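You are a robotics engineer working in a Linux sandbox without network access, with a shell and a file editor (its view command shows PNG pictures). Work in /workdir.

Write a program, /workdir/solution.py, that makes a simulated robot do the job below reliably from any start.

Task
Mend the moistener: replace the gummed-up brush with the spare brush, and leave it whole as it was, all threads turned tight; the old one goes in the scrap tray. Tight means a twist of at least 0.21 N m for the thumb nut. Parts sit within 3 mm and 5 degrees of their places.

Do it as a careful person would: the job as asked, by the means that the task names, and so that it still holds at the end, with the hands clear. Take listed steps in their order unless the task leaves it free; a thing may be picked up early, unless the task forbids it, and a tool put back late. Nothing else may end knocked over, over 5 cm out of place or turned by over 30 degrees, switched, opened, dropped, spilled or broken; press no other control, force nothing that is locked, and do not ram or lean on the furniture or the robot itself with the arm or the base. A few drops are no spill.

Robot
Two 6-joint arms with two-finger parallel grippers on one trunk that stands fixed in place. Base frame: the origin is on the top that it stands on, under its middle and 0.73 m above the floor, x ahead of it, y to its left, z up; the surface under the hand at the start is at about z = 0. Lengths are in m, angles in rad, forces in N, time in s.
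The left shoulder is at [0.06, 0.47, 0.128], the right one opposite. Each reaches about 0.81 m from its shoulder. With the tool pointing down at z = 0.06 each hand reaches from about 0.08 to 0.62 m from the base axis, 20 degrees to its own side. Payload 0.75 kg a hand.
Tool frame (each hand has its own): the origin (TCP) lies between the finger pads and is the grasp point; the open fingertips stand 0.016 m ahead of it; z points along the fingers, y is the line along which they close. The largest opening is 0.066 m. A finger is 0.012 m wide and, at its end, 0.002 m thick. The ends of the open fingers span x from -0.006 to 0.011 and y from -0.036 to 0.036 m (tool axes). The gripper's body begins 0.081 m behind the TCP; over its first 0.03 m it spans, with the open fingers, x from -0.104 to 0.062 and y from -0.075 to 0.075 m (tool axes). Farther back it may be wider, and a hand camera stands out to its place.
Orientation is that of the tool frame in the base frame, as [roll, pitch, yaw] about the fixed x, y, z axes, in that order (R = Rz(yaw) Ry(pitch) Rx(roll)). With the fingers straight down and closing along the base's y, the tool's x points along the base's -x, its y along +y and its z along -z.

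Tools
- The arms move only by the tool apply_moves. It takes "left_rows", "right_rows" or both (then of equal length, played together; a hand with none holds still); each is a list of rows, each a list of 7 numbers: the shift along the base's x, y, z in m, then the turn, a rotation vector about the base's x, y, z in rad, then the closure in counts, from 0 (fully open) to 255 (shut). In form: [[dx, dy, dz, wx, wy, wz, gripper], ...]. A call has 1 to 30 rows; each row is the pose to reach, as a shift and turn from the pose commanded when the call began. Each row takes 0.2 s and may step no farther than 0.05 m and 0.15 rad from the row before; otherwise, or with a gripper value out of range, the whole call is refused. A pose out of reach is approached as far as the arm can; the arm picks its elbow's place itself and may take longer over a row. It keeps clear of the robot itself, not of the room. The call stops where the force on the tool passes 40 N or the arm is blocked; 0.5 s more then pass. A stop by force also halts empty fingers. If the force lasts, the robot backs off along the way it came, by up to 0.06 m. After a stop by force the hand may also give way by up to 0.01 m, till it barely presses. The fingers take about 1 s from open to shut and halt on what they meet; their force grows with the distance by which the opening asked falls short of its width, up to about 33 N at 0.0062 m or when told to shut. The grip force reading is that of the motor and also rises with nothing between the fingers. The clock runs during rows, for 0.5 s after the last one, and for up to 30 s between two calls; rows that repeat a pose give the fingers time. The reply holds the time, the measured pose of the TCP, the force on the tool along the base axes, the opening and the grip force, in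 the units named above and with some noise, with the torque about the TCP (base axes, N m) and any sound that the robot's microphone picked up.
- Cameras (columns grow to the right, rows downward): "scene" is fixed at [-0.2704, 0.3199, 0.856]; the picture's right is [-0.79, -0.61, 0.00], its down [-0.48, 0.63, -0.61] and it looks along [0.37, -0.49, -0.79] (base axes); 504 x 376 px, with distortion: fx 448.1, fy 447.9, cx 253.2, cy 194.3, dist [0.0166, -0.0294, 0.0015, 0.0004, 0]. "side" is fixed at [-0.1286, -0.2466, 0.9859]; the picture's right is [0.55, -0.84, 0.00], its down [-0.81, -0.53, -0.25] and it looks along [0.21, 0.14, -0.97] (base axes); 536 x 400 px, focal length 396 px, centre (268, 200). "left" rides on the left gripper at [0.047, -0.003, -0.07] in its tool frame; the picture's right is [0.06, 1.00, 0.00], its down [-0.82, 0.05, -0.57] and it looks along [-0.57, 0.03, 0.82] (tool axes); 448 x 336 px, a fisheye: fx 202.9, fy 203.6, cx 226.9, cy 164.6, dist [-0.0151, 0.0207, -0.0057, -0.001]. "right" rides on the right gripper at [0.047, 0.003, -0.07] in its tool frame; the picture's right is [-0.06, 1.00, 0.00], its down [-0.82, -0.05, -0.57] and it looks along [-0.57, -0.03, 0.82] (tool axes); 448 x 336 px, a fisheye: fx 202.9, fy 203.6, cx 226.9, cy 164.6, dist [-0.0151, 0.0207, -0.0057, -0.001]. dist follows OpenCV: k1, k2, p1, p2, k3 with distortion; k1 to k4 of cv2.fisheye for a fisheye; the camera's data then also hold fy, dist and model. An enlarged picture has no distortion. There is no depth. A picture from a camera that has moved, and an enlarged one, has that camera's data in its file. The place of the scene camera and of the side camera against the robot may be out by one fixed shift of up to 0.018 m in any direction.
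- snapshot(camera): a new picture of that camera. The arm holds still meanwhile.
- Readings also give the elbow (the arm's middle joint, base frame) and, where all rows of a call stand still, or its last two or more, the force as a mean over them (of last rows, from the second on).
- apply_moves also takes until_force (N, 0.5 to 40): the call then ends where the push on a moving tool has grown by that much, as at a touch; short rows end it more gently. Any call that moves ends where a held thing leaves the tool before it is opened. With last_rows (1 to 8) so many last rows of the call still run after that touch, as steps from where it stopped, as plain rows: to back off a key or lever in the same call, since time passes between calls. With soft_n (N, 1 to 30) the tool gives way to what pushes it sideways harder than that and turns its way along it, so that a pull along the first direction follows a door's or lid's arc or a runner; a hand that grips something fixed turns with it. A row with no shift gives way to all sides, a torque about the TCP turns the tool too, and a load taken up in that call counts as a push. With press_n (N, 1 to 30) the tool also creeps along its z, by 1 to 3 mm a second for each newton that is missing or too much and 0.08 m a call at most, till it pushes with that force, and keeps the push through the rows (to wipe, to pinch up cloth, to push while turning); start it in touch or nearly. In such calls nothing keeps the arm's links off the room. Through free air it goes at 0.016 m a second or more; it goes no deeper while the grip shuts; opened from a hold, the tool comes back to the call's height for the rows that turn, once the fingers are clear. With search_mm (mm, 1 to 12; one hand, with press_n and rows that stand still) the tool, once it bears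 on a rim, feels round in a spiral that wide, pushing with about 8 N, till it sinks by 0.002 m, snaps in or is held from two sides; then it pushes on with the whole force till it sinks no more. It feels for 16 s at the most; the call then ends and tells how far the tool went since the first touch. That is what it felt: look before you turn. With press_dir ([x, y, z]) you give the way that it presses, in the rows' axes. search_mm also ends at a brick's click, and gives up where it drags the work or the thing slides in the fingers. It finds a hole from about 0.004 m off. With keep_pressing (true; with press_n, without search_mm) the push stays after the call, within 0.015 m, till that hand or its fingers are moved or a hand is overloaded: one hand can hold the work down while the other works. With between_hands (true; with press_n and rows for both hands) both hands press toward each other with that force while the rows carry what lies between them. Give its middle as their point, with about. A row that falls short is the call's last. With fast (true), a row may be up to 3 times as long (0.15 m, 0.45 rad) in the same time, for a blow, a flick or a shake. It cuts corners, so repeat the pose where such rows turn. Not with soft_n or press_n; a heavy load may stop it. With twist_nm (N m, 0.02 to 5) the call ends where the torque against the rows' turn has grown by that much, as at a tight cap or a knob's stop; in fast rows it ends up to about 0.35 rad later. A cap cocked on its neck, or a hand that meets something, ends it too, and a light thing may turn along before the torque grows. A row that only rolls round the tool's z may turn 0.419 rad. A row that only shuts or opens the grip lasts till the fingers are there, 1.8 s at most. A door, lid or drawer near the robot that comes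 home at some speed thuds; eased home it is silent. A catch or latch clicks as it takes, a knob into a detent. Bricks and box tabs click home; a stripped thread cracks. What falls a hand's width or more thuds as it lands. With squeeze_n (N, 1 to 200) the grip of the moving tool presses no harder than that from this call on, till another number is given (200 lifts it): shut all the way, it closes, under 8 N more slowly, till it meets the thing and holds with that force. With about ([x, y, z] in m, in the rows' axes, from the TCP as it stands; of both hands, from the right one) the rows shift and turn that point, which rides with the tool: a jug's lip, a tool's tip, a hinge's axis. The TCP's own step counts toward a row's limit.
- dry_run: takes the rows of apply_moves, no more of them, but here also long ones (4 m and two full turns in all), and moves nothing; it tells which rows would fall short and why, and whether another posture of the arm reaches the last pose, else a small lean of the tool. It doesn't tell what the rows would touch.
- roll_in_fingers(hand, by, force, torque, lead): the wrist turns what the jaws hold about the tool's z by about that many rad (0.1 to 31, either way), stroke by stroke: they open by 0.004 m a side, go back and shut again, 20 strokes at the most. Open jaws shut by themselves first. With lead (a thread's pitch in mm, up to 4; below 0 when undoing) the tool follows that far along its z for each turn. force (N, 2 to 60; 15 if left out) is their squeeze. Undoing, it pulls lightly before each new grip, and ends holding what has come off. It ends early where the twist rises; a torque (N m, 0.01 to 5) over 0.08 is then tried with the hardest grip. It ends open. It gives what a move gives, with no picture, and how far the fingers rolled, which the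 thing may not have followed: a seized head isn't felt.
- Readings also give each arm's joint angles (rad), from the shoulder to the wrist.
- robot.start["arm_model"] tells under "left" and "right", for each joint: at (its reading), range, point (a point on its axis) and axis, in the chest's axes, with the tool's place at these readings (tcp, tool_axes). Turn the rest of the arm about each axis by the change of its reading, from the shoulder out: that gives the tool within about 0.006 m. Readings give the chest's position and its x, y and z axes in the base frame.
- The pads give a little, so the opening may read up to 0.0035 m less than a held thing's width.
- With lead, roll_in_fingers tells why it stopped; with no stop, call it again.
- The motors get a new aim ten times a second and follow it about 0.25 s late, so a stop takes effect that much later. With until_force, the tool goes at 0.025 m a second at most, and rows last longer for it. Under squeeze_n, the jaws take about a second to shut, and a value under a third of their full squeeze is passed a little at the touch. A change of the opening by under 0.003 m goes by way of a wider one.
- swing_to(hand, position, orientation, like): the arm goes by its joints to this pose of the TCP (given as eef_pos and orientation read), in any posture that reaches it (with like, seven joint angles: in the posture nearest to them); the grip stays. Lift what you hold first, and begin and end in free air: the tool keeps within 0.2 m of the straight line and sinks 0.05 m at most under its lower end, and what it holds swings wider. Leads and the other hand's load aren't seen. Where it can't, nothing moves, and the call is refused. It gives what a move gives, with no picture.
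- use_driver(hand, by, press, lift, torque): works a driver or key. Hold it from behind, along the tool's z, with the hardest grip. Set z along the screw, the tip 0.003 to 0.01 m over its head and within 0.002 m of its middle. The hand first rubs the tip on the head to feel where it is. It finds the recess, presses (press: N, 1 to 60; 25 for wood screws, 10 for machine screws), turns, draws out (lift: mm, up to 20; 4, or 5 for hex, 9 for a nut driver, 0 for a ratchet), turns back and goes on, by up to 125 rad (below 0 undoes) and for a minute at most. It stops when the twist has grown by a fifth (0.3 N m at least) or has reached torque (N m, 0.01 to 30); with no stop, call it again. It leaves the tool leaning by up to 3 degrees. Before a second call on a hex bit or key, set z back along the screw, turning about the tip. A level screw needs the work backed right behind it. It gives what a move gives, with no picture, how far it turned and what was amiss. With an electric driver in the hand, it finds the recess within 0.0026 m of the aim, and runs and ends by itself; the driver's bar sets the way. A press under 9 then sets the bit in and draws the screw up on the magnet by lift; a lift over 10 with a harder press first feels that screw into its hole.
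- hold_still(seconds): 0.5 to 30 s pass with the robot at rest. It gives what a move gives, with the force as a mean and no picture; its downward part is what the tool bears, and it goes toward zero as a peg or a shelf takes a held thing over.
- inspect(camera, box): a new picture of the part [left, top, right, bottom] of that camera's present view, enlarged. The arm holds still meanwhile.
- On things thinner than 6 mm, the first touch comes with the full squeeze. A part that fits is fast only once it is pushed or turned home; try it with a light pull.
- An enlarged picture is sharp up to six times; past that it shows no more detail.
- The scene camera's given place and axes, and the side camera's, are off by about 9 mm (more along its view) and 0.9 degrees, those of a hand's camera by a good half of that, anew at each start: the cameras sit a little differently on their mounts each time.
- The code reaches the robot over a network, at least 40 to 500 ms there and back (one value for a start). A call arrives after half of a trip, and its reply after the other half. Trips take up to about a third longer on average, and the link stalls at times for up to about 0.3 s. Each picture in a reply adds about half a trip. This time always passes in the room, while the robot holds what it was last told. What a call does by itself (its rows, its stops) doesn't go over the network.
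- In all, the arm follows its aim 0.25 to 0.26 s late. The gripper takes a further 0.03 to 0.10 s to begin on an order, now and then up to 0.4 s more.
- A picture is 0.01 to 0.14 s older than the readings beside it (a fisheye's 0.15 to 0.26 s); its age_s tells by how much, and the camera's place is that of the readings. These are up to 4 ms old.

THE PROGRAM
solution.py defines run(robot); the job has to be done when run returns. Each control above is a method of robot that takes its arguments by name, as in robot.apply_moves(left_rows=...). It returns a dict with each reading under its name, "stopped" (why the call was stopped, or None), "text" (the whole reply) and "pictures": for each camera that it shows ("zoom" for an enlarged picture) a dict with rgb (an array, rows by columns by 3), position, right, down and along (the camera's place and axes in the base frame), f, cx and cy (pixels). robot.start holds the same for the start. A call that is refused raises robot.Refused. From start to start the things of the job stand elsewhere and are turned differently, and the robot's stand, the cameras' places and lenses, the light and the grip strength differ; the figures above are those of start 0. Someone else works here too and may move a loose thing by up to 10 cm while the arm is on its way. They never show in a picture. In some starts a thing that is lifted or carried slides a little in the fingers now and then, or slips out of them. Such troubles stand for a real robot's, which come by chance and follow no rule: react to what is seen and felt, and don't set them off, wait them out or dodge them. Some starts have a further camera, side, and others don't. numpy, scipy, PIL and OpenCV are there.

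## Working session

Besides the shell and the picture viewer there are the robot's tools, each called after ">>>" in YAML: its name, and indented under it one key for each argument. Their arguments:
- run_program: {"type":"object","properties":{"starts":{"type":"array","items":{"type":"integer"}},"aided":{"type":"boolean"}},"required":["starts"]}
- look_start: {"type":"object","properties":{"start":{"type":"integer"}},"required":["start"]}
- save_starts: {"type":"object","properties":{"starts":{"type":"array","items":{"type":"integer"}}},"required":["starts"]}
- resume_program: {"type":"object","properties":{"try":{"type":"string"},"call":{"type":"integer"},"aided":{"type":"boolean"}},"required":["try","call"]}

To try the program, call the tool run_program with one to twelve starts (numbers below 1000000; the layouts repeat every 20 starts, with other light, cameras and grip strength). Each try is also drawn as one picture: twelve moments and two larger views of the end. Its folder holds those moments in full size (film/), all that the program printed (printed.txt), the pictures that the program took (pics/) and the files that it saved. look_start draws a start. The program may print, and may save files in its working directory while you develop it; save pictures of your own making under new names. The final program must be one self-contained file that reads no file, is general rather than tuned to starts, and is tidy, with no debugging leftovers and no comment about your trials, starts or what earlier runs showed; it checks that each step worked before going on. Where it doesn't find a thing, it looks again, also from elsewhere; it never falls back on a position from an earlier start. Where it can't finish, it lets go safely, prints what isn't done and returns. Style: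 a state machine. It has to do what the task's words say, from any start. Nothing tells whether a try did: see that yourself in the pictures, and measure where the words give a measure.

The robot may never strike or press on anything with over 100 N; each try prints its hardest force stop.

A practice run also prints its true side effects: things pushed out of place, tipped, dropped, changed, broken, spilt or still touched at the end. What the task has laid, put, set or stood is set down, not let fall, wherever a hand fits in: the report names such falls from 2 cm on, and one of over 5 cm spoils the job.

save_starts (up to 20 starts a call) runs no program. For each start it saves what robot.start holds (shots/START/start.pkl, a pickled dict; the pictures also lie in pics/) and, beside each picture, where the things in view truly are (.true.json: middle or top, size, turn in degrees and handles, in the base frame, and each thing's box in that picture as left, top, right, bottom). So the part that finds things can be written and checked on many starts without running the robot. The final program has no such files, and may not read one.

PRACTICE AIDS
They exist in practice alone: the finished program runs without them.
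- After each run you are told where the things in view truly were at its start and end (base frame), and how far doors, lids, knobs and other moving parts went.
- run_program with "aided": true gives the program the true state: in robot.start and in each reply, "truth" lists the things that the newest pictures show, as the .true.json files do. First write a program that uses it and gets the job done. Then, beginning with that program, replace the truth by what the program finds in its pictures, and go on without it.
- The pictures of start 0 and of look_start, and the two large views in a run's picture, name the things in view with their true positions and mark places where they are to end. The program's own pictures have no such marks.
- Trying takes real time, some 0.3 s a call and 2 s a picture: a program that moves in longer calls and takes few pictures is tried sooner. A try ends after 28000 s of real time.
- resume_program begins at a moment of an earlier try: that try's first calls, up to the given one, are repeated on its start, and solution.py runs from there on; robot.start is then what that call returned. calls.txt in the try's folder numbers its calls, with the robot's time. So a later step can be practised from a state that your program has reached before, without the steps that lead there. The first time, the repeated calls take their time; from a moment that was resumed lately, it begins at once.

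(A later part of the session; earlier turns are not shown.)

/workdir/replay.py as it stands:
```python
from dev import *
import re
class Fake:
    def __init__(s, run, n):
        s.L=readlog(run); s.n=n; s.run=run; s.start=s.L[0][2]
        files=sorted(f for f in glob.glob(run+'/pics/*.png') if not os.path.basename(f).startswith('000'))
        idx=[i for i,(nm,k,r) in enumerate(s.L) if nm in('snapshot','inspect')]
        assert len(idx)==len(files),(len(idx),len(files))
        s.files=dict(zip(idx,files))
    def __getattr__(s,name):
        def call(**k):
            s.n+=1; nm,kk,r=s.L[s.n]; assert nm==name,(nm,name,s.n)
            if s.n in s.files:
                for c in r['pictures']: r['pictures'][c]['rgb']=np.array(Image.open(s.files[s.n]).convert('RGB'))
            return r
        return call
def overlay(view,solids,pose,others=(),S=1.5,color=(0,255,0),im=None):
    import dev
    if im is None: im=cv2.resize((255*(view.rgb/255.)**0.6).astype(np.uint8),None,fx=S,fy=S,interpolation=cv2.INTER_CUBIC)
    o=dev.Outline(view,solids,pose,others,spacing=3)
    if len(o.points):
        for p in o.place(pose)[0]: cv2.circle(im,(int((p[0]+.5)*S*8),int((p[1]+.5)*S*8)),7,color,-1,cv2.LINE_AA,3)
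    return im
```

```bash
cd /workdir && cat src/fit.py src/models.py
```

```text
# ---------------------------------------------------------------- fitting solid models to edges

# Each material against the bench, in log units: brightness, warmth, greenness, and how far the brightness strays.
MATERIALS = {
    'bench': (0.0, 0.0, 0.0, 0.25), 'blue': (-1.05, -0.7, -0.13, 0.35), 'steel': (0.05, -0.02, 0.0, 1.0),
    'ferrule': (-0.4, 0.0, 0.0, 0.6), 'yellow': (-0.35, 1.35, 0.46, 0.4), 'red': (-0.68, 1.15, -0.43, 0.3),
    'brass': (-0.9, 1.0, 0.33, 0.4), 'cream': (-0.2, 0.28, 0.065, 0.5), 'gum': (-1.1, 0.56, -0.025, 0.4),
    'black': (-1.2, -0.07, -0.02, 0.3), 'white': (0.08, 0.0, 0.0, 0.5), 'bore': (-1.4, 1.0, -0.4, 0.4),
    'sheen': (-0.62, -0.06, -0.02, 0.4), 'hidden': (-2.0, 0.0, 0.0, 0.1)}
MATERIAL = {name: index for index, name in enumerate(MATERIALS)}
TINTS, STRAY = np.array(list(MATERIALS.values()))[:, :3], np.array(list(MATERIALS.values()))[:, 3]
TONES = TINTS @ np.linalg.inv(TO_TINT)
MODEL_ERROR = 0.00015


class Solid:
    """A convex solid between two outlines with equally many corners; trust weighs its edges."""

    def __init__(self, lower, upper, material, trust=1.0):
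        count = len(lower)
        self.corners = np.vstack([lower, upper])
        self.material, self.trust = MATERIAL[material], trust
        ring, after = np.arange(count), (np.arange(count) + 1) % count
        self.edges = np.vstack([np.c_[ring, after], np.c_[ring, after] + count, np.c_[ring, ring + count]])
        faces = [ring, ring + count] + [[a, b, b + count, a + count] for a, b in zip(ring, after)]
        planes = []
        for face in faces:
            points = self.corners[face]
            middle = points.mean(0)
            normal = unit(np.cross(points - middle, np.roll(points, -1, 0) - middle).sum(0))
            normal *= np.sign(normal @ (middle - self.corners.mean(0)))
            planes.append(np.r_[normal, (self.corners @ normal).max()])
        self.planes = np.array(planes)
        self.middle = self.corners.mean(0)
        self.radius = np.linalg.norm(self.corners - self.middle, axis=1).max()

    def depth(self, origin, rays):
        """Distance along each ray to the solid (inf where it misses), and how squarely the ray meets it."""
        result, square = np.full(len(rays), np.inf), np.ones(len(rays))
        offset = self.middle - origin
        near = np.flatnonzero(offset @ offset - (rays @ offset) ** 2 < self.radius ** 2)
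        if len(near):
            rate = rays[near] @ self.planes[:, :3].T
            rate[np.abs(rate) < 1e-12] = 1e-12
            reach = (self.planes[:, 3] - self.planes[:, :3] @ origin) / rate
            face = np.arange(len(near)), np.where(rate < 0, reach, -np.inf).argmax(1)
            leave = np.where(rate > 0, reach, np.inf).min(1)
            result[near] = np.where((reach[face] < leave) & (reach[face] > 0), reach[face], np.inf)
            square[near] = -rate[face]
        return result, square


def prism(outline, bottom, top, material, trust=1.0, at=(0, 0)):
    outline = np.asarray(outline, float) + at
    level = np.ones((len(outline), 1))
    return Solid(np.hstack([outline, level * bottom]), np.hstack([outline, level * top]), material, trust)


def oblong(half_x, half_y, radius=0.0):
    if not radius:
        return np.array([[half_x, half_y], [-half_x, half_y], [-half_x, -half_y], [half_x, -half_y]])
    arcs = []
    for quarter, centre in enumerate(oblong(half_x - radius, half_y - radius)):
        angles = (quarter + np.linspace(0, 1, 4)) * np.pi / 2
        arcs.append(centre + radius * np.c_[np.cos(angles), np.sin(angles)])
    return np.vstack(arcs)


def disc(radius, corners=16):
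    angles = np.arange(corners) * 2 * np.pi / corners
    return radius * np.c_[np.cos(angles), np.sin(angles)]


def corners(solids):
    return np.vstack([solid.corners for solid in solids])


def cast(scene, rays):
    """Depth and material of what each ray meets first; scene lists (solids, pose in the camera)."""
    depth, material, square = np.full(len(rays), np.inf), np.zeros(len(rays), int), np.ones(len(rays))
    for solids, pose in scene:
        origin, local = inv(pose)[:3, 3], rays @ pose[:3, :3]
        for solid in solids:
            reach, angle = solid.depth(origin, local)
            nearer = reach < depth
            depth[nearer], material[nearer], square[nearer] = reach[nearer], solid.material, angle[nearer]
    material[(material == MATERIAL['black']) & (square < 0.2)] = MATERIAL['sheen']
    return depth, material


class Outline:
    """The points of a body's edges that a view should show, with the colour step expected at each."""

    def __init__(self, view, solids, pose, others=(), spacing=5.0):
        self.view = view
        first = np.vstack([s.corners[s.edges[:, 0]] for s in solids])
        second = np.vstack([s.corners[s.edges[:, 1]] for s in solids])
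        trust = np.concatenate([np.full(len(s.edges), s.trust) for s in solids])
        ends = [np.clip(view.project(apply(pose, p)), -300, 800) for p in (first, second)]
        length = np.linalg.norm(ends[0] - ends[1], axis=1)
        counts = np.where((trust > 0) & (length > 1.5), np.clip(length / spacing, 1, 80), 0).astype(int)
        edge = np.repeat(np.arange(len(counts)), counts)
        share = (np.arange(len(edge)) - np.repeat(np.cumsum(counts) - counts, counts) + 0.5) / counts[edge]
        self.edge, self.weight = edge, trust[edge]
        self.along = unit(second - first)[edge]
        self.points = first[edge] + (second - first)[edge] * share[:, None]
        self.step = np.zeros((len(edge), 3))
        self.stray = np.zeros(len(edge))
        seen = apply(pose, self.points)
        self.flaw = MODEL_ERROR / self.weight * view.focal[0] / np.linalg.norm(seen, axis=1)
        self.keep(view.shows(view.project(seen), 3) & (seen[:, 2] > 0.01))
        if not len(self.points):
            return
        self.grain = max(1.0, np.median(self.flaw))
        pixels, normals = self.place(pose)
        scene = [(solids, pose)] + list(others)
        seen = apply(pose, self.points)
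        distance = np.linalg.norm(seen, axis=1)
        rays = np.vstack([unit(seen), view.rays(pixels + 0.7 * normals), view.rays(pixels - 0.7 * normals)])
        depth, material = (a.reshape(3, -1) for a in cast(scene, rays))
        self.step = TONES[material[1]] - TONES[material[2]]
        self.stray = np.hypot(STRAY[material[1]], STRAY[material[2]])
        self.keep((depth[0] > distance - 0.0006) & (material[1] != material[2])
                  & (material[1:] != MATERIAL['hidden']).all(0))

    def keep(self, which):
        for name in ('edge', 'weight', 'flaw', 'along', 'points', 'step', 'stray'):
            setattr(self, name, getattr(self, name)[which])

    def place(self, pose):
        pixels = self.view.project(apply(pose, self.points))
        tangent = unit(self.view.project(apply(pose, self.points + 1e-4 * self.along)) - pixels)
        return pixels, np.c_[-tangent[:, 1], tangent[:, 0]]

    def likeness(self, steps):
        """How well colour steps, shaped (points, places, 3), match the expected ones: 0 to 1."""
        light, want_light = steps.mean(-1), self.step.mean(-1)[:, None]
        want_hue = self.step - want_light
        hue_size = np.linalg.norm(want_hue, axis=1)[:, None]
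        hue = np.einsum('npc,nc->np', steps, unit(want_hue))
        sure = np.clip(np.abs(want_light) / (1.3 * self.stray[:, None] + 1e-6), 0, 1)
        light = sure * light * np.sign(want_light) + (1 - sure) * np.abs(light)
        hue_share = np.clip(hue_size / 0.7, 0, 1)
        strength = np.maximum((1 - 0.6 * hue_share) * light + 1.3 * hue_share * hue, 0)
        return strength / (strength + 0.25)

    def match(self, pose, reach):
        """Best edge within reach, in grains, of each point: its pixel, the normal there and its strength."""
        pixels, normals = self.place(pose)
        offsets = np.arange(-int(2 * reach) - 4, int(2 * reach) + 5) * 0.5 * self.grain
        spots = pixels[:, None] + offsets[None, :, None] * normals[:, None]
        sideways = np.c_[normals[:, 1], -normals[:, 0]][:, None]
        colours = sum(self.view.sample(self.view.log, spots + k * sideways) for k in (-1.2, 0, 1.2)) / 3
        likeness = self.likeness((colours[:, 4:-2] + colours[:, 5:-1] + colours[:, 6:]
                                  - colours[:, 2:-4] - colours[:, 1:-5] - colours[:, :-6]) / 3)
        before, here, after, offsets = likeness[:, :-2], likeness[:, 1:-1], likeness[:, 2:], offsets[4:-4]
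        merit = np.where((here >= before) & (here > after), here, 0) * np.exp(-0.5 * (offsets / (reach * self.grain)) ** 2)
        best = np.arange(len(merit)), merit.argmax(1)
        a, b, c = before[best], here[best], after[best]
        shift = offsets[best[1]] + 0.5 * self.grain * np.clip(0.5 * (a - c) / np.minimum(a - 2 * b + c, -1e-9), -0.5, 0.5)
        return pixels + shift[:, None] * normals, normals, np.where(merit[best] > 0, b, 0)

    def fitness(self, poses, gap):
        """A rough score for each of many nearby poses, from colour steps taken gap pixels to each side."""
        soft = self.view.blurred(gap / 2.5)
        normals = self.place(poses[len(poses) // 2])[1][:, None]
        pixels = self.view.project(apply_all(poses, self.points))
        steps = self.view.sample(soft, pixels + gap * normals) - self.view.sample(soft, pixels - gap * normals)
        return self.weight @ (self.likeness(steps) * self.view.shows(pixels)) / self.weight.sum()

    def information(self, strength):
        """Weight of each matched point; those of one edge share the model's flaw there."""
        clear = np.clip(strength / 0.5, 0, 1) ** 2
        return clear / (1 / self.weight + np.bincount(self.edge, clear)[self.edge] * self.flaw ** 2)

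    def agreement(self, pose):
        """Share of the outline that has a fitting edge right on it."""
        if len(self.points) < 8:
            return 0.0
        found, normals, strength = self.match(pose, 2.5)
        miss = ((found - self.place(pose)[0]) * normals).sum(1) / np.hypot(1.0, np.minimum(self.flaw, 1.5 * self.grain))
        return float(np.average(np.clip(strength / 0.35, 0, 1) * np.exp(-0.5 * miss ** 2), weights=self.weight))


def nudged(pose, step, pivot):
    """The pose after a shift and a turn about pivot, all given in the body's own axes."""
    turn = rot(step[3:])
    return pose @ frame(step[:3] + pivot - turn @ pivot, turn)


def refine(views, solids, start, scene, doubt, reaches=(6, 4, 2.5, 2), prior=None, pivot=(0, 0, 0)):
    """Pose of a body, in a camera that took all the views, that lays its outline on the pictures' edges.

    scene lists what else is in sight; doubt is the spread of the prior along the body's axes.
    Returns the pose and the share of the outline that agrees with the pictures."""
    pivot, doubt = np.asarray(pivot, float), np.asarray(doubt, float)
    prior = start if prior is None else prior
    offset = inv(prior) @ start
    step = np.r_[apply(offset, pivot) - pivot, rotvec(offset)]
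    pose = start
    for reach in reaches:
        outlines = [Outline(view, solids, pose, scene) for view in views]
        outlines = [outline for outline in outlines if len(outline.points) >= 8]
        if not outlines:
            return pose, 0.0
        for _ in range(2):
            matches = [outline.match(pose, reach) for outline in outlines]
            base = np.concatenate([o.information(m[2]) for o, m in zip(outlines, matches)])
            grain = np.concatenate([np.full(len(o.points), o.grain) for o in outlines])

            def misses(trial):
                place = nudged(prior, trial, pivot)
                return np.concatenate([((o.view.project(apply(place, o.points)) - m[0]) * m[1]).sum(1)
                                       for o, m in zip(outlines, matches)])
            now = misses(step)
            J = np.array([(misses(step + 1e-5 * e) - now) / 1e-5 for e in np.eye(6)]).T
            change = np.zeros(6)
            for scale in (0.6, 0.4, 0.3, 0.25):
                weight = base / (1 + ((now + J @ change) / (scale * reach * grain)) ** 2) ** 2
                change = -np.linalg.solve((J.T * weight) @ J + np.diag(doubt ** -2),
                                          (J.T * weight) @ now + step / doubt ** 2)
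            step = step + change
            pose = nudged(prior, step, pivot)
    return pose, float(np.average([o.agreement(pose) for o in outlines], weights=[o.weight.sum() for o in outlines]))


def seek(view, solids, start, span, turns, count=3, pivot=(0, 0, 0)):
    """The likeliest poses of a body that may be shifted by span across the view and turned about its z."""
    pivot = np.asarray(pivot, float)
    centre = apply(start, pivot)
    distance = np.linalg.norm(centre)
    across = unit(np.cross(centre, [0.0, 1.0, 0.0]))
    upward = unit(np.cross(centre, across))
    scale = np.linalg.norm(view.project(centre + 1e-3 * across) - view.project(centre)) / 1e-3
    pitch = max(2.5 / scale, span / 16)
    gap = 0.8 * pitch * scale
    line = np.arange(-span, span + pitch / 2, pitch)
    swings = np.array([frame(rotation=rot((a * across + b * upward) / distance)) for a in line for b in line])
    found = []
    for turn in turns:
        pose = nudged(start, np.array([0, 0, 0, 0, 0, turn]), pivot)
        outline = Outline(view, solids, pose, [], spacing=max(4.0, 2 * gap))
        if len(outline.points) >= 8:
            outline.keep(np.arange(len(outline.points)) % (1 + len(outline.points) // 250) == 0)
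            grid = outline.fitness(swings @ pose, gap).reshape(len(line), len(line))
            found += [(grid.flat[k], swings[k] @ pose) for k in np.flatnonzero(grid == ndimage.maximum_filter(grid, 5))]
    return [pose for _, pose in sorted(found, key=lambda item: -item[0])[:count]]

# ---------------------------------------------------------------- the parts (m); y runs from the nut to the tab

STUD_Y, PIN_Y, TAB_Y, PITCH_X = -0.076, 0.080, 0.053, 0.032
PLATE_Z, NUT_Z, POCKET_Z, STAND_Z, FLOOR_Z = 0.038, 0.042, 0.008, 0.006, 0.004
THREAD, LEAD = 0.008, 0.00125                                # the nut's travel on its stud, in all and for each turn
TIP, PAD_X, OPENING = 0.016, 0.003, 0.066                    # fingertips and pad middle from the TCP; widest opening


def basin(half_x, half_y, height, wall, material):
    solids = [prism(oblong(half_x, half_y), 0.0, FLOOR_Z, material)]
    for side in (1, -1):
        solids += [prism(oblong(wall / 2, half_y), 0.0, height, material, at=(side * (half_x - wall / 2), 0)),
                   prism(oblong(half_x, wall / 2), 0.0, height, material, at=(0, side * (half_y - wall / 2)))]
    return solids


def tub():
    solids = basin(0.056, 0.092, 0.033, 0.0037, 'blue') + [prism(oblong(0.0523, 0.046), FLOOR_Z, 0.03, 'white')]
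    solids += [prism(oblong(0.01, 0.038), 0.029, 0.0301, 'ferrule', 0.5, (k * PITCH_X, 0)) for k in (-1, 0, 1)]
    for y, post, top in ((STUD_Y, 0.0106, 0.0592), (PIN_Y, 0.0075, 0.0485)):
        solids += [prism(disc(post), FLOOR_Z, PLATE_Z, 'steel', 0.3, (0, y)), prism(disc(0.004), PLATE_Z, top, 'ferrule', 0.7, (0, y))]
    return solids


def plate():
    slot_x, slot_y = 0.0078, 0.0322
    end = np.vstack([oblong(0.05, 0.092, 0.0075)[:8], [[-0.05, slot_y], [0.05, slot_y]]])
    borders = [-0.05] + [k * PITCH_X + side * slot_x for k in (-1, 0, 1) for side in (-1, 1)] + [0.05]
    solids = [prism(side * end, 0.0, 0.004, 'steel') for side in (1, -1)]
    solids += [prism(oblong((b - a) / 2, slot_y), 0.0, 0.004, 'steel', at=((a + b) / 2, 0)) for a, b in zip(borders[::2], borders[1::2])]
    solids += [prism(disc(0.0052), 0.003, 0.0041, 'ferrule', 0.5, (0, y)) for y in (STUD_Y, PIN_Y)]
    return solids + [prism(oblong(0.0233, 0.0058), 0.004, 0.0345, 'yellow', at=(0, TAB_Y))]


def nut():
    return [prism(disc(0.0082), 0.0, 0.0127, 'brass', 0.5), prism(disc(0.01385, 20), 0.0127, 0.0247, 'red', 0.7),
            prism(disc(0.0043, 12), 0.024, 0.0248, 'bore', 0.5)]


def brush(bristles):
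    return [prism(oblong(0.008, 0.036), 0.0, 0.0297, 'black'),
            prism(oblong(0.0064, 0.0307), 0.0297, 0.05, 'ferrule'),
            prism(oblong(0.005, 0.03), 0.05, 0.07, bristles, 0.3)]


TUB, PLATE, NUT = tub(), plate(), nut()
CLEAN_BRUSH, GUMMED_BRUSH = brush('cream'), brush('gum')
STAND = [prism(oblong(0.026, 0.05, 0.0037), 0.0, 0.02, 'black')]
TRAY = basin(0.06, 0.075, 0.04, 0.003, 'red')


def placed(solids, pose):
    """Copies of solids, moved to a pose."""
    copies = []
    for solid in solids:
        lower, upper = np.split(apply(pose, solid.corners), 2)
        copies.append(Solid(lower, upper, list(MATERIALS)[solid.material], solid.trust))
    return copies


def finger_pair(width, sections, material):
    """Both fingers, lofted through sections of (z, least x, most x, inner y, outer y)."""
    solids = []
    for side in (1, -1):
        rings = [np.array([[x, side * (width / 2 + y), z] for x, y in ((x0, y0), (x1, y0), (x1, y1), (x0, y1))])
                 for z, x0, x1, y0, y1 in sections]
        solids += [Solid(a, b, material) for a, b in zip(rings, rings[1:])]
    return solids


def fingertips(width):
    return finger_pair(width, [(TIP, -0.0015, 0.0087, -0.0003, 0.0006), (-0.025, -0.0163, 0.0175, 0.0039, 0.0175)], 'black')


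def finger_mask(width):
    """The fingers, a little too large, as things that hide what lies behind them."""
    return finger_pair(width, [(TIP + 0.001, -0.0023, 0.0097, -0.001, 0.0015), (-0.025, -0.0173, 0.0187, 0.003, 0.02),
                               (-0.03, -0.0193, 0.0217, 0.003, 0.05), (-0.081, -0.0423, 0.0247, 0.006, 0.075)], 'hidden')
```

```bash
cd /workdir && cat src/find.py src/arm.py src/devlog.py th.py
```

```text
# ---------------------------------------------------------------- finding a body anywhere and in any pose

class Evidence:
    """For each pixel of a view, how much better each material explains it than the things known to be in sight."""

    def __init__(self, view, scene):
        self.view = view
        spread = np.c_[STRAY + 0.15, 0.06 + 0.24 * np.abs(TINTS[:, 1]), 0.03 + 0.22 * np.abs(TINTS[:, 2])]
        misfit = (((view.tints()[:, :, None] - TINTS) / spread).astype(np.float32) ** 2).sum(-1)
        self.fits = np.exp(-0.125 * misfit ** 2 / (1 + 0.1 * misfit))
        pixels, size = view.grid(3), (view.width, view.height)
        depth, material = (a.reshape(pixels.shape[:2]) for a in cast(scene, view.rays(pixels.reshape(-1, 2))))
        enlarged = lambda image: cv2.resize(image.astype(np.float32), size, interpolation=cv2.INTER_NEAREST)
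        self.depth = enlarged(np.minimum(ndimage.maximum_filter(depth, 3), 9.0))
        self.open = (enlarged(material != MATERIAL['hidden']) > 0) & view.shows(view.grid(1), 0)
        self.known = enlarged(ndimage.maximum_filter(material > 0, 5)) > 0
        blur = 3 + 2 * int(view.focal[0] / 200)
        explained = np.max([enlarged(ndimage.maximum_filter(material == k, blur)) * self.fits[..., k] for k in np.unique(material)], 0)
        self.gain = (self.fits - np.maximum(explained, 0.3)[..., None]) * self.open[..., None]

    def patches(self, material):
        """Middle and area, in pixels, of each unexplained patch of a material."""
        mask = (self.gain[..., MATERIAL[material]] > 0.2).astype(np.uint8)
        _, _, stats, middles = cv2.connectedComponentsWithStats(cv2.morphologyEx(mask, cv2.MORPH_CLOSE, np.ones((3, 3), np.uint8)))
        return [(middle, area) for middle, area in zip(middles[1:], stats[1:, cv2.CC_STAT_AREA]) if area >= 6]

    def read(self, table, skin, poses):
        """A table's value under each point of a skin at each pose, and the pixels that the point covers (0 if unseen)."""
        points, materials, patch = skin
        seen = apply_all(poses, points)
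        distance, pixels = np.linalg.norm(seen, axis=-1), self.view.project(seen)
        u, v = np.moveaxis(np.clip(pixels.round(), 0, [self.view.width - 1, self.view.height - 1]).astype(int), -1, 0)
        visible = self.view.shows(pixels, 0) & self.open[v, u] & (distance < self.depth[v, u] + 0.012)
        return table[v, u, materials[:, None]], visible * patch * (self.view.focal[0] / distance) ** 2

    def score(self, skin, poses):
        gain, cover = self.read(self.gain, skin, poses)
        return (gain * cover).sum(0)

    def colouring(self, skin, pose):
        """How well the worst of a body's main materials shows where it should: 0 to 1."""
        fits, cover = (a[:, 0] for a in self.read(self.fits, skin, pose[None]))
        parts = [skin[1] == k for k in np.unique(skin[1]) if cover[skin[1] == k].sum() > 0.04 * cover.sum()]
        return min((np.average(fits[part], weights=cover[part]) for part in parts), default=0.0)


def skin_of(solids, pose, count=32):
    """Evenly spread points of a body's side that faces the camera, their materials, and the area that each stands for."""
    seen = apply(pose, corners(solids))
    along = unit(seen.mean(0))
    across = unit(np.cross(along, [0.0, 1.0, 0.0]))
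    axes = np.array([across, np.cross(along, across)])
    flat = seen @ axes.T / (seen @ along)[:, None]
    low, size = flat.min(0), np.ptp(flat, axis=0)
    share = (np.stack(np.meshgrid(np.arange(count), np.arange(count)), -1).reshape(-1, 2) + 0.5) / count
    rays = unit(along + (low + share * size) @ axes)
    depth, material = cast([(solids, pose)], rays)
    hit = np.isfinite(depth)
    return apply(inv(pose), rays[hit] * depth[hit, None]), material[hit], size.prod() * (seen.mean(0) @ along / count) ** 2


def anneal(evidence, solids, pose, pivot, scene, looseness):
    """Shake a rough pose, ever more gently, toward the one that suits the colours and edges best."""
    random = np.random.default_rng(0)
    for scale in (1.0, 0.7, 0.5, 0.35, 0.25):
        centre = apply(pose, pivot)
        distance, skin = np.linalg.norm(centre), skin_of(solids, pose, 24)
        shifts = scale * (0.003 * random.normal(size=(161, 3)) + 0.04 * random.normal(size=(161, 1)) * centre)
        turns = scale * looseness * random.normal(size=(161, 3))
        shifts[80] = turns[80] = 0.0
        poses = np.array([frame(shift) @ nudged(pose, np.r_[0, 0, 0, turn], pivot) for shift, turn in zip(shifts, turns)])
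        score = evidence.score(skin, poses)
        score /= max(score.max(), 0.1 * len(skin[0]) * skin[2] * (evidence.view.focal[0] / distance) ** 2)
        gap = max(1.5, scale * 0.005 * evidence.view.focal[0] / distance)
        outline = Outline(evidence.view, solids, pose, scene, spacing=max(5.0, 2 * gap))
        if len(outline.points) >= 8:
            score += 2 * outline.fitness(poses, gap)
        pose = poses[score.argmax()]
    return pose


def hunt(view, solids, mark, turns, levels, scene, allowed):
    """Poses in the base frame, each with its merit and the best first, at which a view seems to show a body.

    The body has a patch of the material mark, one of the turns, and its lowest point on one of the levels."""
    evidence, origin, to_camera = Evidence(view, scene), view.pose[:3, 3], inv(view.pose)
    marked = corners([solid for solid in solids if solid.material == MATERIAL[mark]])
    pivot, sides = marked.mean(0), np.sort(np.ptp(marked, axis=0))
    found = []
    for middle, area in sorted(evidence.patches(mark), key=lambda patch: -patch[1]):
        ray = view.pose[:3, :3] @ view.rays(middle)
        reach = lambda height: origin + ray * (height - origin[2]) / min(ray[2], -0.05)
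        place = reach(np.median(levels) + pivot[2])
        share = area * (np.linalg.norm(place - origin) / view.focal[0]) ** 2 / (sides[1] * sides[2])
        if not allowed(place) or not 0.08 < share < 4.0 or len(found) >= 12:
            continue
        rough = []
        for turn in turns:
            skin = skin_of(solids, to_camera @ frame(place - turn @ pivot, turn))
            shown = skin[0][skin[1] == MATERIAL[mark]]
            if len(shown) >= 3:
                spot, low = turn @ shown.mean(0), (corners(solids) @ turn[2]).min()
                poses = np.array([to_camera @ frame(reach(level - low + spot[2]) - spot, turn) for level in levels])
                score = evidence.score(skin, poses)
                rough.append((score.max(), poses[score.argmax()]))
        rough.sort(key=lambda item: -item[0])
        starts = []
        for _, pose in rough:
            if len(starts) < 2 + len(levels) and all(np.linalg.norm(difference(pose, other)[3:]) > 0.4 for other in starts):
                starts.append(pose)
        looseness = np.array([0.16, 0.16, 0.12] if len(levels) > 1 else [0.03, 0.03, 0.12])
        for pose in starts:
            pose = anneal(evidence, solids, pose, pivot, scene, looseness)
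            pose, agreement = refine([view], solids, pose, scene, [0.01] * 3 + list(looseness), (5, 4, 3, 2), pivot=pivot)
            found.append((view.pose @ pose, agreement * min(1.0, evidence.colouring(skin_of(solids, pose), pose) / 0.55)))
    return sorted(found, key=lambda item: -item[1])


class BenchMap:
    """Where the bench has been seen bare, and how high the unknown things on the rest of it may be."""
    ORIGIN, CELL, SHAPE = np.array([-0.15, -0.75]), 0.01, (90, 150)

    def __init__(self):
        self.bare, self.covered = np.zeros(self.SHAPE, bool), np.zeros(self.SHAPE, bool)
        self.room, self.height = np.zeros(self.SHAPE), np.zeros(self.SHAPE)
        self.cells = np.moveaxis(np.indices(self.SHAPE), 0, -1) * self.CELL + self.ORIGIN

    def add(self, view, scene):
        evidence, tints = Evidence(view, scene), view.tints()
        slope = np.hypot(*np.gradient(cv2.GaussianBlur(tints[..., 0], (0, 0), 1.0)))
        plain = (np.abs(tints - [-0.12, -0.01, 0.0]) < [0.45, 0.07, 0.04]).all(-1) & (slope < 0.03)
        seen = apply(inv(view.pose), np.dstack([self.cells, np.zeros(self.SHAPE)]))
        pixels = view.project(seen)
        at = lambda mask: view.sample(ndimage.minimum_filter(mask, 3).astype(np.float32), pixels) > 0.5
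        steep = view.pose[2, 3] > 0.55 * np.linalg.norm(seen, axis=-1)
        valid = view.shows(pixels) & steep & (seen[..., 2] > 0.01) & at(evidence.open & ~evidence.known)
        self.bare |= ndimage.binary_opening(valid & at(plain), np.ones((4, 4)))
        self.covered |= valid & ~at(plain)
        self.room = self.CELL * ndimage.distance_transform_edt(self.bare)
        self.height = 2 * self.CELL * ndimage.distance_transform_edt(ndimage.binary_closing(self.covered) & ~self.bare)

    def at(self, table, points):
        index = np.clip(((points[..., :2] - self.ORIGIN) / self.CELL).round().astype(int), 0, np.array(self.SHAPE) - 1)
        return table[index[..., 0], index[..., 1]]

# ---------------------------------------------------------------- one arm

class Setback(Exception):
    """A step did not work and may be tried again."""


class Dropped(Exception):
    """What a hand held has left it."""


class Arm:
    """An arm that is steered by where its hand truly is: the readings plus joint offsets learnt from its camera."""
    SAG = np.array([0.0, -0.014, -0.011, 0.0, -0.001, 0.0])        # command minus reading, friction aside
    PLAY = np.array([0.002, 0.019, 0.006, 0.002, 0.002, 0.002])    # how far a moving joint trails its command
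    STICK = np.array([0.005, 0.030, 0.016, 0.007, 0.010, 0.008])   # the most that a resting joint does

    def __init__(self, robot, name):
        start = robot.start
        self.robot, self.name = robot, name
        self.chain = Chain(start['arm_model'][name], frame(start['chest position'], np.array(start['chest axes']).T))
        self.joints = self.chain.at.copy()
        self.offset = np.zeros(6)
        self.trail = np.zeros(6)
        self.command = self.joints + self.SAG
        self.closure = 0
        self.least_width = 0.0                                     # under this, the hand has lost its load
        self.read(start)
        self.lens = View(start['pictures'][name])
        self.mount = inv(self.chain.forward(self.joints)) @ self.lens.pose

    def read(self, reply):
        name = self.name
        turn = Rotation.from_euler('xyz', reply[name + '_orientation']).as_matrix()
        guess = np.array(reply[name + '_joint angles'])[Chain.JOINTS]
        joints, found = self.chain.inverse(frame(reply[name + '_eef_pos'], turn), guess)
        self.joints = joints if found and np.abs(joints - guess).max() < 0.02 else guess
        self.width = reply[name + '_gripper_width']
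        self.force = np.array(reply.get(name + '_mean force', reply[name + '_force']))
        self.reply = reply

    @property
    def pose(self):
        return self.chain.forward(self.joints + self.offset)

    @property
    def camera(self):
        return self.pose @ self.mount

    def correct(self, camera):
        """Learn the joint offsets from the camera's true pose."""
        pose = camera @ inv(self.mount)
        for _ in range(4):
            now, J = self.chain.forward(self.joints + self.offset, True)
            J, error = J * np.array([1, 1, 1, 0.1, 0.1, 0.1])[:, None], difference(pose, now) * [1, 1, 1, 0.1, 0.1, 0.1]
            self.offset = self.offset + np.linalg.solve(J.T @ J + 2e-5 * np.eye(6), J.T @ error)

    def solve(self, pose, near=None):
        """Readings at which the hand truly has the pose, and whether it can be reached."""
        joints, found = self.chain.inverse(pose, (self.joints if near is None else near) + self.offset)
        return joints - self.offset, found

    def posture(self, pose):
        """Readings at which the hand has the pose, with the wrist rolled either way; None if there are none."""
        for roll in (self.joints[5], 0.0, -2.0, 2.0):
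            joints, found = self.solve(pose, np.r_[self.joints[:5], roll])
            if found:
                return joints
        return None

    def play(self, rows, push=False, sliding=None, **options):
        """Send rows and keep track of the commanded pose. With push, a joint that lags is taken to press on something."""
        reply = self.robot.apply_moves(**{self.name + '_rows': [[*map(float, row), self.closure] for row in rows]}, **options)
        joints, command, origin = self.joints, self.command, self.chain.forward(self.command)
        for row in rows:
            command = self.chain.inverse(moved(origin, np.asarray(row)), command)[0]
        self.read(reply)
        self.trail = self.trail + (command - self.command) - (self.joints - joints)
        self.command = command
        if sliding is not None:
            self.trail = np.where((self.joints - joints) * np.sign(sliding) > 0.0015, sliding, self.trail)
        if reply['stopped']:
            self.trail = np.zeros(6)
            self.command = self.joints + self.SAG
        elif not push:
            self.trail = np.clip(self.trail, -self.PLAY, self.PLAY)
            self.command = self.joints + self.SAG + np.clip(command - self.joints - self.SAG, -self.STICK, self.STICK)
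        if self.width < self.least_width:
            self.least_width = 0.0
            raise Dropped()
        return reply

    def follow(self, poses, **options):
        """Play one row for each pose, leading each joint by what its friction will take."""
        origin = self.chain.forward(self.command)
        rows, joints, trail = [], self.joints, self.trail
        for pose in poses:
            goal = self.solve(pose, joints)[0]
            trail = np.clip(trail + (goal - joints) * self.PLAY / 0.002, -self.PLAY, self.PLAY)
            joints = goal
            rows.append(difference(self.chain.forward(self.command + goal - self.joints + trail - self.trail), origin))
        return self.play(self.within_limits(rows), sliding=trail, **options)

    def roll(self, angle, rise=0.0, stride=0.4, **options):
        """Turn the wrist about the tool's own axis, counterclockwise seen from above, after a shift upward."""
        axis = -self.chain.forward(self.command)[:3, 2]
        count = int(np.ceil(abs(angle) / stride))
        rows = [np.r_[0, 0, rise, axis * angle * k / count] for k in range(0 if rise else 1, count + 1)]
        return self.play(rows + rows[-1:], **options)

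    @staticmethod
    def within_limits(rows):
        limited, last = [], np.zeros(6)
        for row in rows:
            step = row - last
            parts = int(np.ceil(max(np.linalg.norm(step[:3]) / 0.045, np.linalg.norm(step[3:]) / 0.14, 1e-9)))
            limited += [last + step * (k + 1) / parts for k in range(parts)]
            last = row
        return limited

    def line(self, goal, stride=0.025, **options):
        """Go straight to a pose, by stride metres a row."""
        start = self.pose
        step = difference(goal, start)
        count = int(np.ceil(max(np.linalg.norm(step[:3]) / stride, np.linalg.norm(step[3:]) / 0.11, 1e-9)))
        return self.trace([moved(start, step * (k + 1) / count) for k in range(count)], **options)

    def travel(self, goal, stride=0.03):
        """Go straight to a pose while the wrist turns the way that its joints allow."""
        start, joints = self.pose, self.posture(goal)
        if joints is None:
            raise Setback(f'a place is out of the {self.name} hand\'s reach')
        shift, turn = goal[:3, 3] - start[:3, 3], joints - self.joints
        count = int(np.ceil(max(np.linalg.norm(shift) / stride, np.abs(turn).sum() / 0.2, np.abs(turn).max() / 0.11, 1e-9)))
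        return self.trace([frame(start[:3, 3] + share * shift, self.chain.forward(self.joints + self.offset + share * turn)[:3, :3])
                           for share in np.arange(1, count + 1) / count])

    def trace(self, poses, **options):
        for first in range(0, len(poses), 14):
            reply = self.follow(poses[first:first + 14], **options)
            if reply['stopped']:
                break
        return reply

    def miss(self, goal, point=(0, 0, TIP)):
        """How far a point of the hand is from its goal, sideways and in height, and how far the hand is turned."""
        error = apply(goal, point) - apply(self.pose, point)
        return np.linalg.norm(error[:2]), abs(error[2]), np.linalg.norm(difference(goal, self.pose)[3:])

    def settle(self, goal, within=(0.0006, 0.0015, 0.01), point=(0, 0, TIP), tries=8):
        for _ in range(tries):
            if (np.array(self.miss(goal, point)) < within).all():
                return True
            self.line(goal, 0.012)
        return bool((np.array(self.miss(goal, point)) < within).all())

    def grip(self, width, rows=1, **options):
        self.closure = int(np.clip(round(255 * (1 - width / OPENING)), 0, 255))
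        self.play([np.zeros(6)] * rows, push=True, **options)
        return self.width

    def snapshot(self):
        return View(self.robot.snapshot(camera=self.name)['pictures'][self.name], self.camera)

    def zoom(self, points, widest=0.8):
        """An enlarged picture round points given in the camera's axes."""
        points = np.asarray(points)
        flat = np.clip(points[:, :2] / np.maximum(points[:, 2:], 1e-3), -widest, widest)
        low, high = flat.min(0), flat.max(0)
        half = np.maximum(0.58 * (high - low), 0.1)
        corners = np.c_[[(low + high) / 2 - half, (low + high) / 2 + half], [1, 1]]
        pixels = np.clip(self.lens.project(corners), 0, [self.lens.width - 1, self.lens.height - 1])
        box = [int(round(value)) for value in pixels.ravel()]
        return View(self.robot.inspect(camera=self.name, box=box)['pictures']['zoom'], self.camera)

    def fingers(self):
        return finger_mask(self.width), inv(self.mount)

    def calibrate(self):
        """Find where the camera sits on its mount, from the open fingertips."""
        tips = apply(inv(self.mount), [[x, y, TIP] for x in (-0.02, 0.02) for y in (-0.055, 0.055)])
        views = [self.snapshot(), self.zoom(tips)]
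        solids = fingertips(OPENING)
        fits = [refine(views[:1], solids, frame([0, 0, depth]) @ pose, lambda _: [], [0.005] * 3 + [0.004] * 3, (8, 5, 3), inv(self.mount))
                for pose in seek(views[0], solids, inv(self.mount), 0.012, [0.0], 1) for depth in (-0.007, 0.0, 0.007)]
        pose, agreement = refine(views, solids, max(fits, key=lambda fit: fit[1])[0], lambda _: [],
                                 [0.005] * 3 + [0.003] * 3, (4, 3, 2), inv(self.mount))
        self.mount = inv(pose)
        return agreement

import pickle, time, os
np.set_printoptions(precision=4, suppress=True, linewidth=220)
class Logged:
    def __init__(s, robot):
        s._r = robot; s.start = robot.start; s.Refused = robot.Refused; s.n = 0
        s._f = open('log.pkl', 'wb'); s.note('start', {}, robot.start)
    def note(s, name, k, r):
        r = dict(r)
        if s.n and r.get('pictures'):
            r['pictures'] = {c: {a: b for a, b in p.items() if a != 'rgb'} for c, p in r['pictures'].items()}
        pickle.dump((name, k, r), s._f); s._f.flush()
    def __getattr__(s, name):
        def call(**k):
            r = getattr(s._r, name)(**k); s.n += 1; s.note(name, k, r); return r
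        return call
def freeze(x, memo):
    if isinstance(x, Logged): return ('@robot',)
    if type(x).__name__ in globals() and hasattr(x, '__dict__') and isinstance(globals()[type(x).__name__], type) and type(x).__module__ == Logged.__module__:
        if id(x) in memo: return ('@ref', id(x))
        memo.add(id(x))
        return ('@obj', type(x).__name__, id(x), {k: freeze(v, memo) for k, v in x.__dict__.items() if k not in ('log',)})
    if isinstance(x, dict): return {k: freeze(v, memo) for k, v in x.items() if k != 'pictures'}
    if isinstance(x, list): return [freeze(v, memo) for v in x]
    if isinstance(x, tuple): return ('@tuple', [freeze(v, memo) for v in x])
    return x
def thaw(x, robot, memo):
    if isinstance(x, tuple):
        if x[0] == '@robot': return robot
        if x[0] == '@ref': return memo[x[1]]
        if x[0] == '@tuple': return tuple(thaw(v, robot, memo) for v in x[1])
        o = memo[x[2]] = object.__new__(globals()[x[1]])
        o.__dict__.update({k: thaw(v, robot, memo) for k, v in x[3].items()}); return o
    if isinstance(x, dict): return {k: thaw(v, robot, memo) for k, v in x.items()}
    if isinstance(x, list): return [thaw(v, robot, memo) for v in x]
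    return x
def checkpoint(robot, name, things):
    pickle.dump((robot.n, name, freeze(things, set())), open('cp_%03d_%s.pkl' % (robot.n, name), 'wb'))
    print('== checkpoint', robot.n, name)
def restore(robot):
    n, name, things = pickle.load(open('/workdir/resume.pkl', 'rb'))
    robot.n = n
    return name, thaw(things, robot, {})
from dev import *
load_src('geom','vision','fit','models','find')
from dev import *
from replay import overlay
WHOLE=TUB+placed(PLATE,frame([0,0,PLATE_Z]))+placed(NUT,frame([0,STUD_Y,NUT_Z]))+[s for k in(-1,0,1) for s in placed(CLEAN_BRUSH if k else GUMMED_BRUSH,frame([k*PITCH_X,0,POCKET_Z]))]
SP=CLEAN_BRUSH+placed(STAND,frame([0,0,-STAND_Z]))
ok=lambda p:-0.05<p[0]<0.6 and abs(p[1])<0.6
ims=[]
for s in map(int,sys.argv[1:]):
    st=pickle.load(open(f'shots/{s}/start.pkl','rb'))
    T={t['name']:t for f in glob.glob(f'shots/{s}/pics/*.true.json') for t in json.load(open(f))}
    for cam in('scene','side'):
        v=View(st['pictures'][cam]); scene=[]; out=[]
        for name,sol,mark,n in(('keeper plate',WHOLE,'yellow',24),('scrap tray',TRAY,'red',12),('spare brush',SP,'cream',12)):
            t0=time.time()
            f=hunt(v,sol,mark,[yawed(k*np.pi/12) for k in range(n)],[0.0],scene,ok)
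            if name not in T: continue
            c=np.array(T[name]['centre'][:2]); good=[x for x in f if np.linalg.norm(x[0][:2,3]-c)<0.045]; bad=[x for x in f if np.linalg.norm(x[0][:2,3]-c)>=0.045]
            yaw=lambda p:(np.degrees(np.arctan2(p[1,0],p[0,0]))-T[name]['yaw']-90+n*7.5)%(n*15)-n*7.5
            out.append('%s %s false %.2f (%.1fs)'%(name[:6],'%.2f d%2.0f y%4.0f'%(good[0][1],1000*np.linalg.norm(good[0][0][:2,3]-c),yaw(good[0][0])) if good else '------ none --',bad[0][1] if bad else 0,time.time()-t0))
            if good: scene=scene+[(sol,inv(v.pose)@good[0][0])]
        print(s,cam[:4],' | '.join(out),flush=True)
        if cam=='scene': B=BenchMap()
        B.add(v,scene)
    im=np.dstack([B.height/0.2*255,B.bare*150,B.covered*80]).clip(0,255).astype(np.uint8)[::-1,::-1]
    ims.append(cv2.resize(im,None,fx=2.5,fy=2.5,interpolation=cv2.INTER_NEAREST))
save(tile(ims,4),f'/workdir/pics/m{sys.argv[1]}.png')
```

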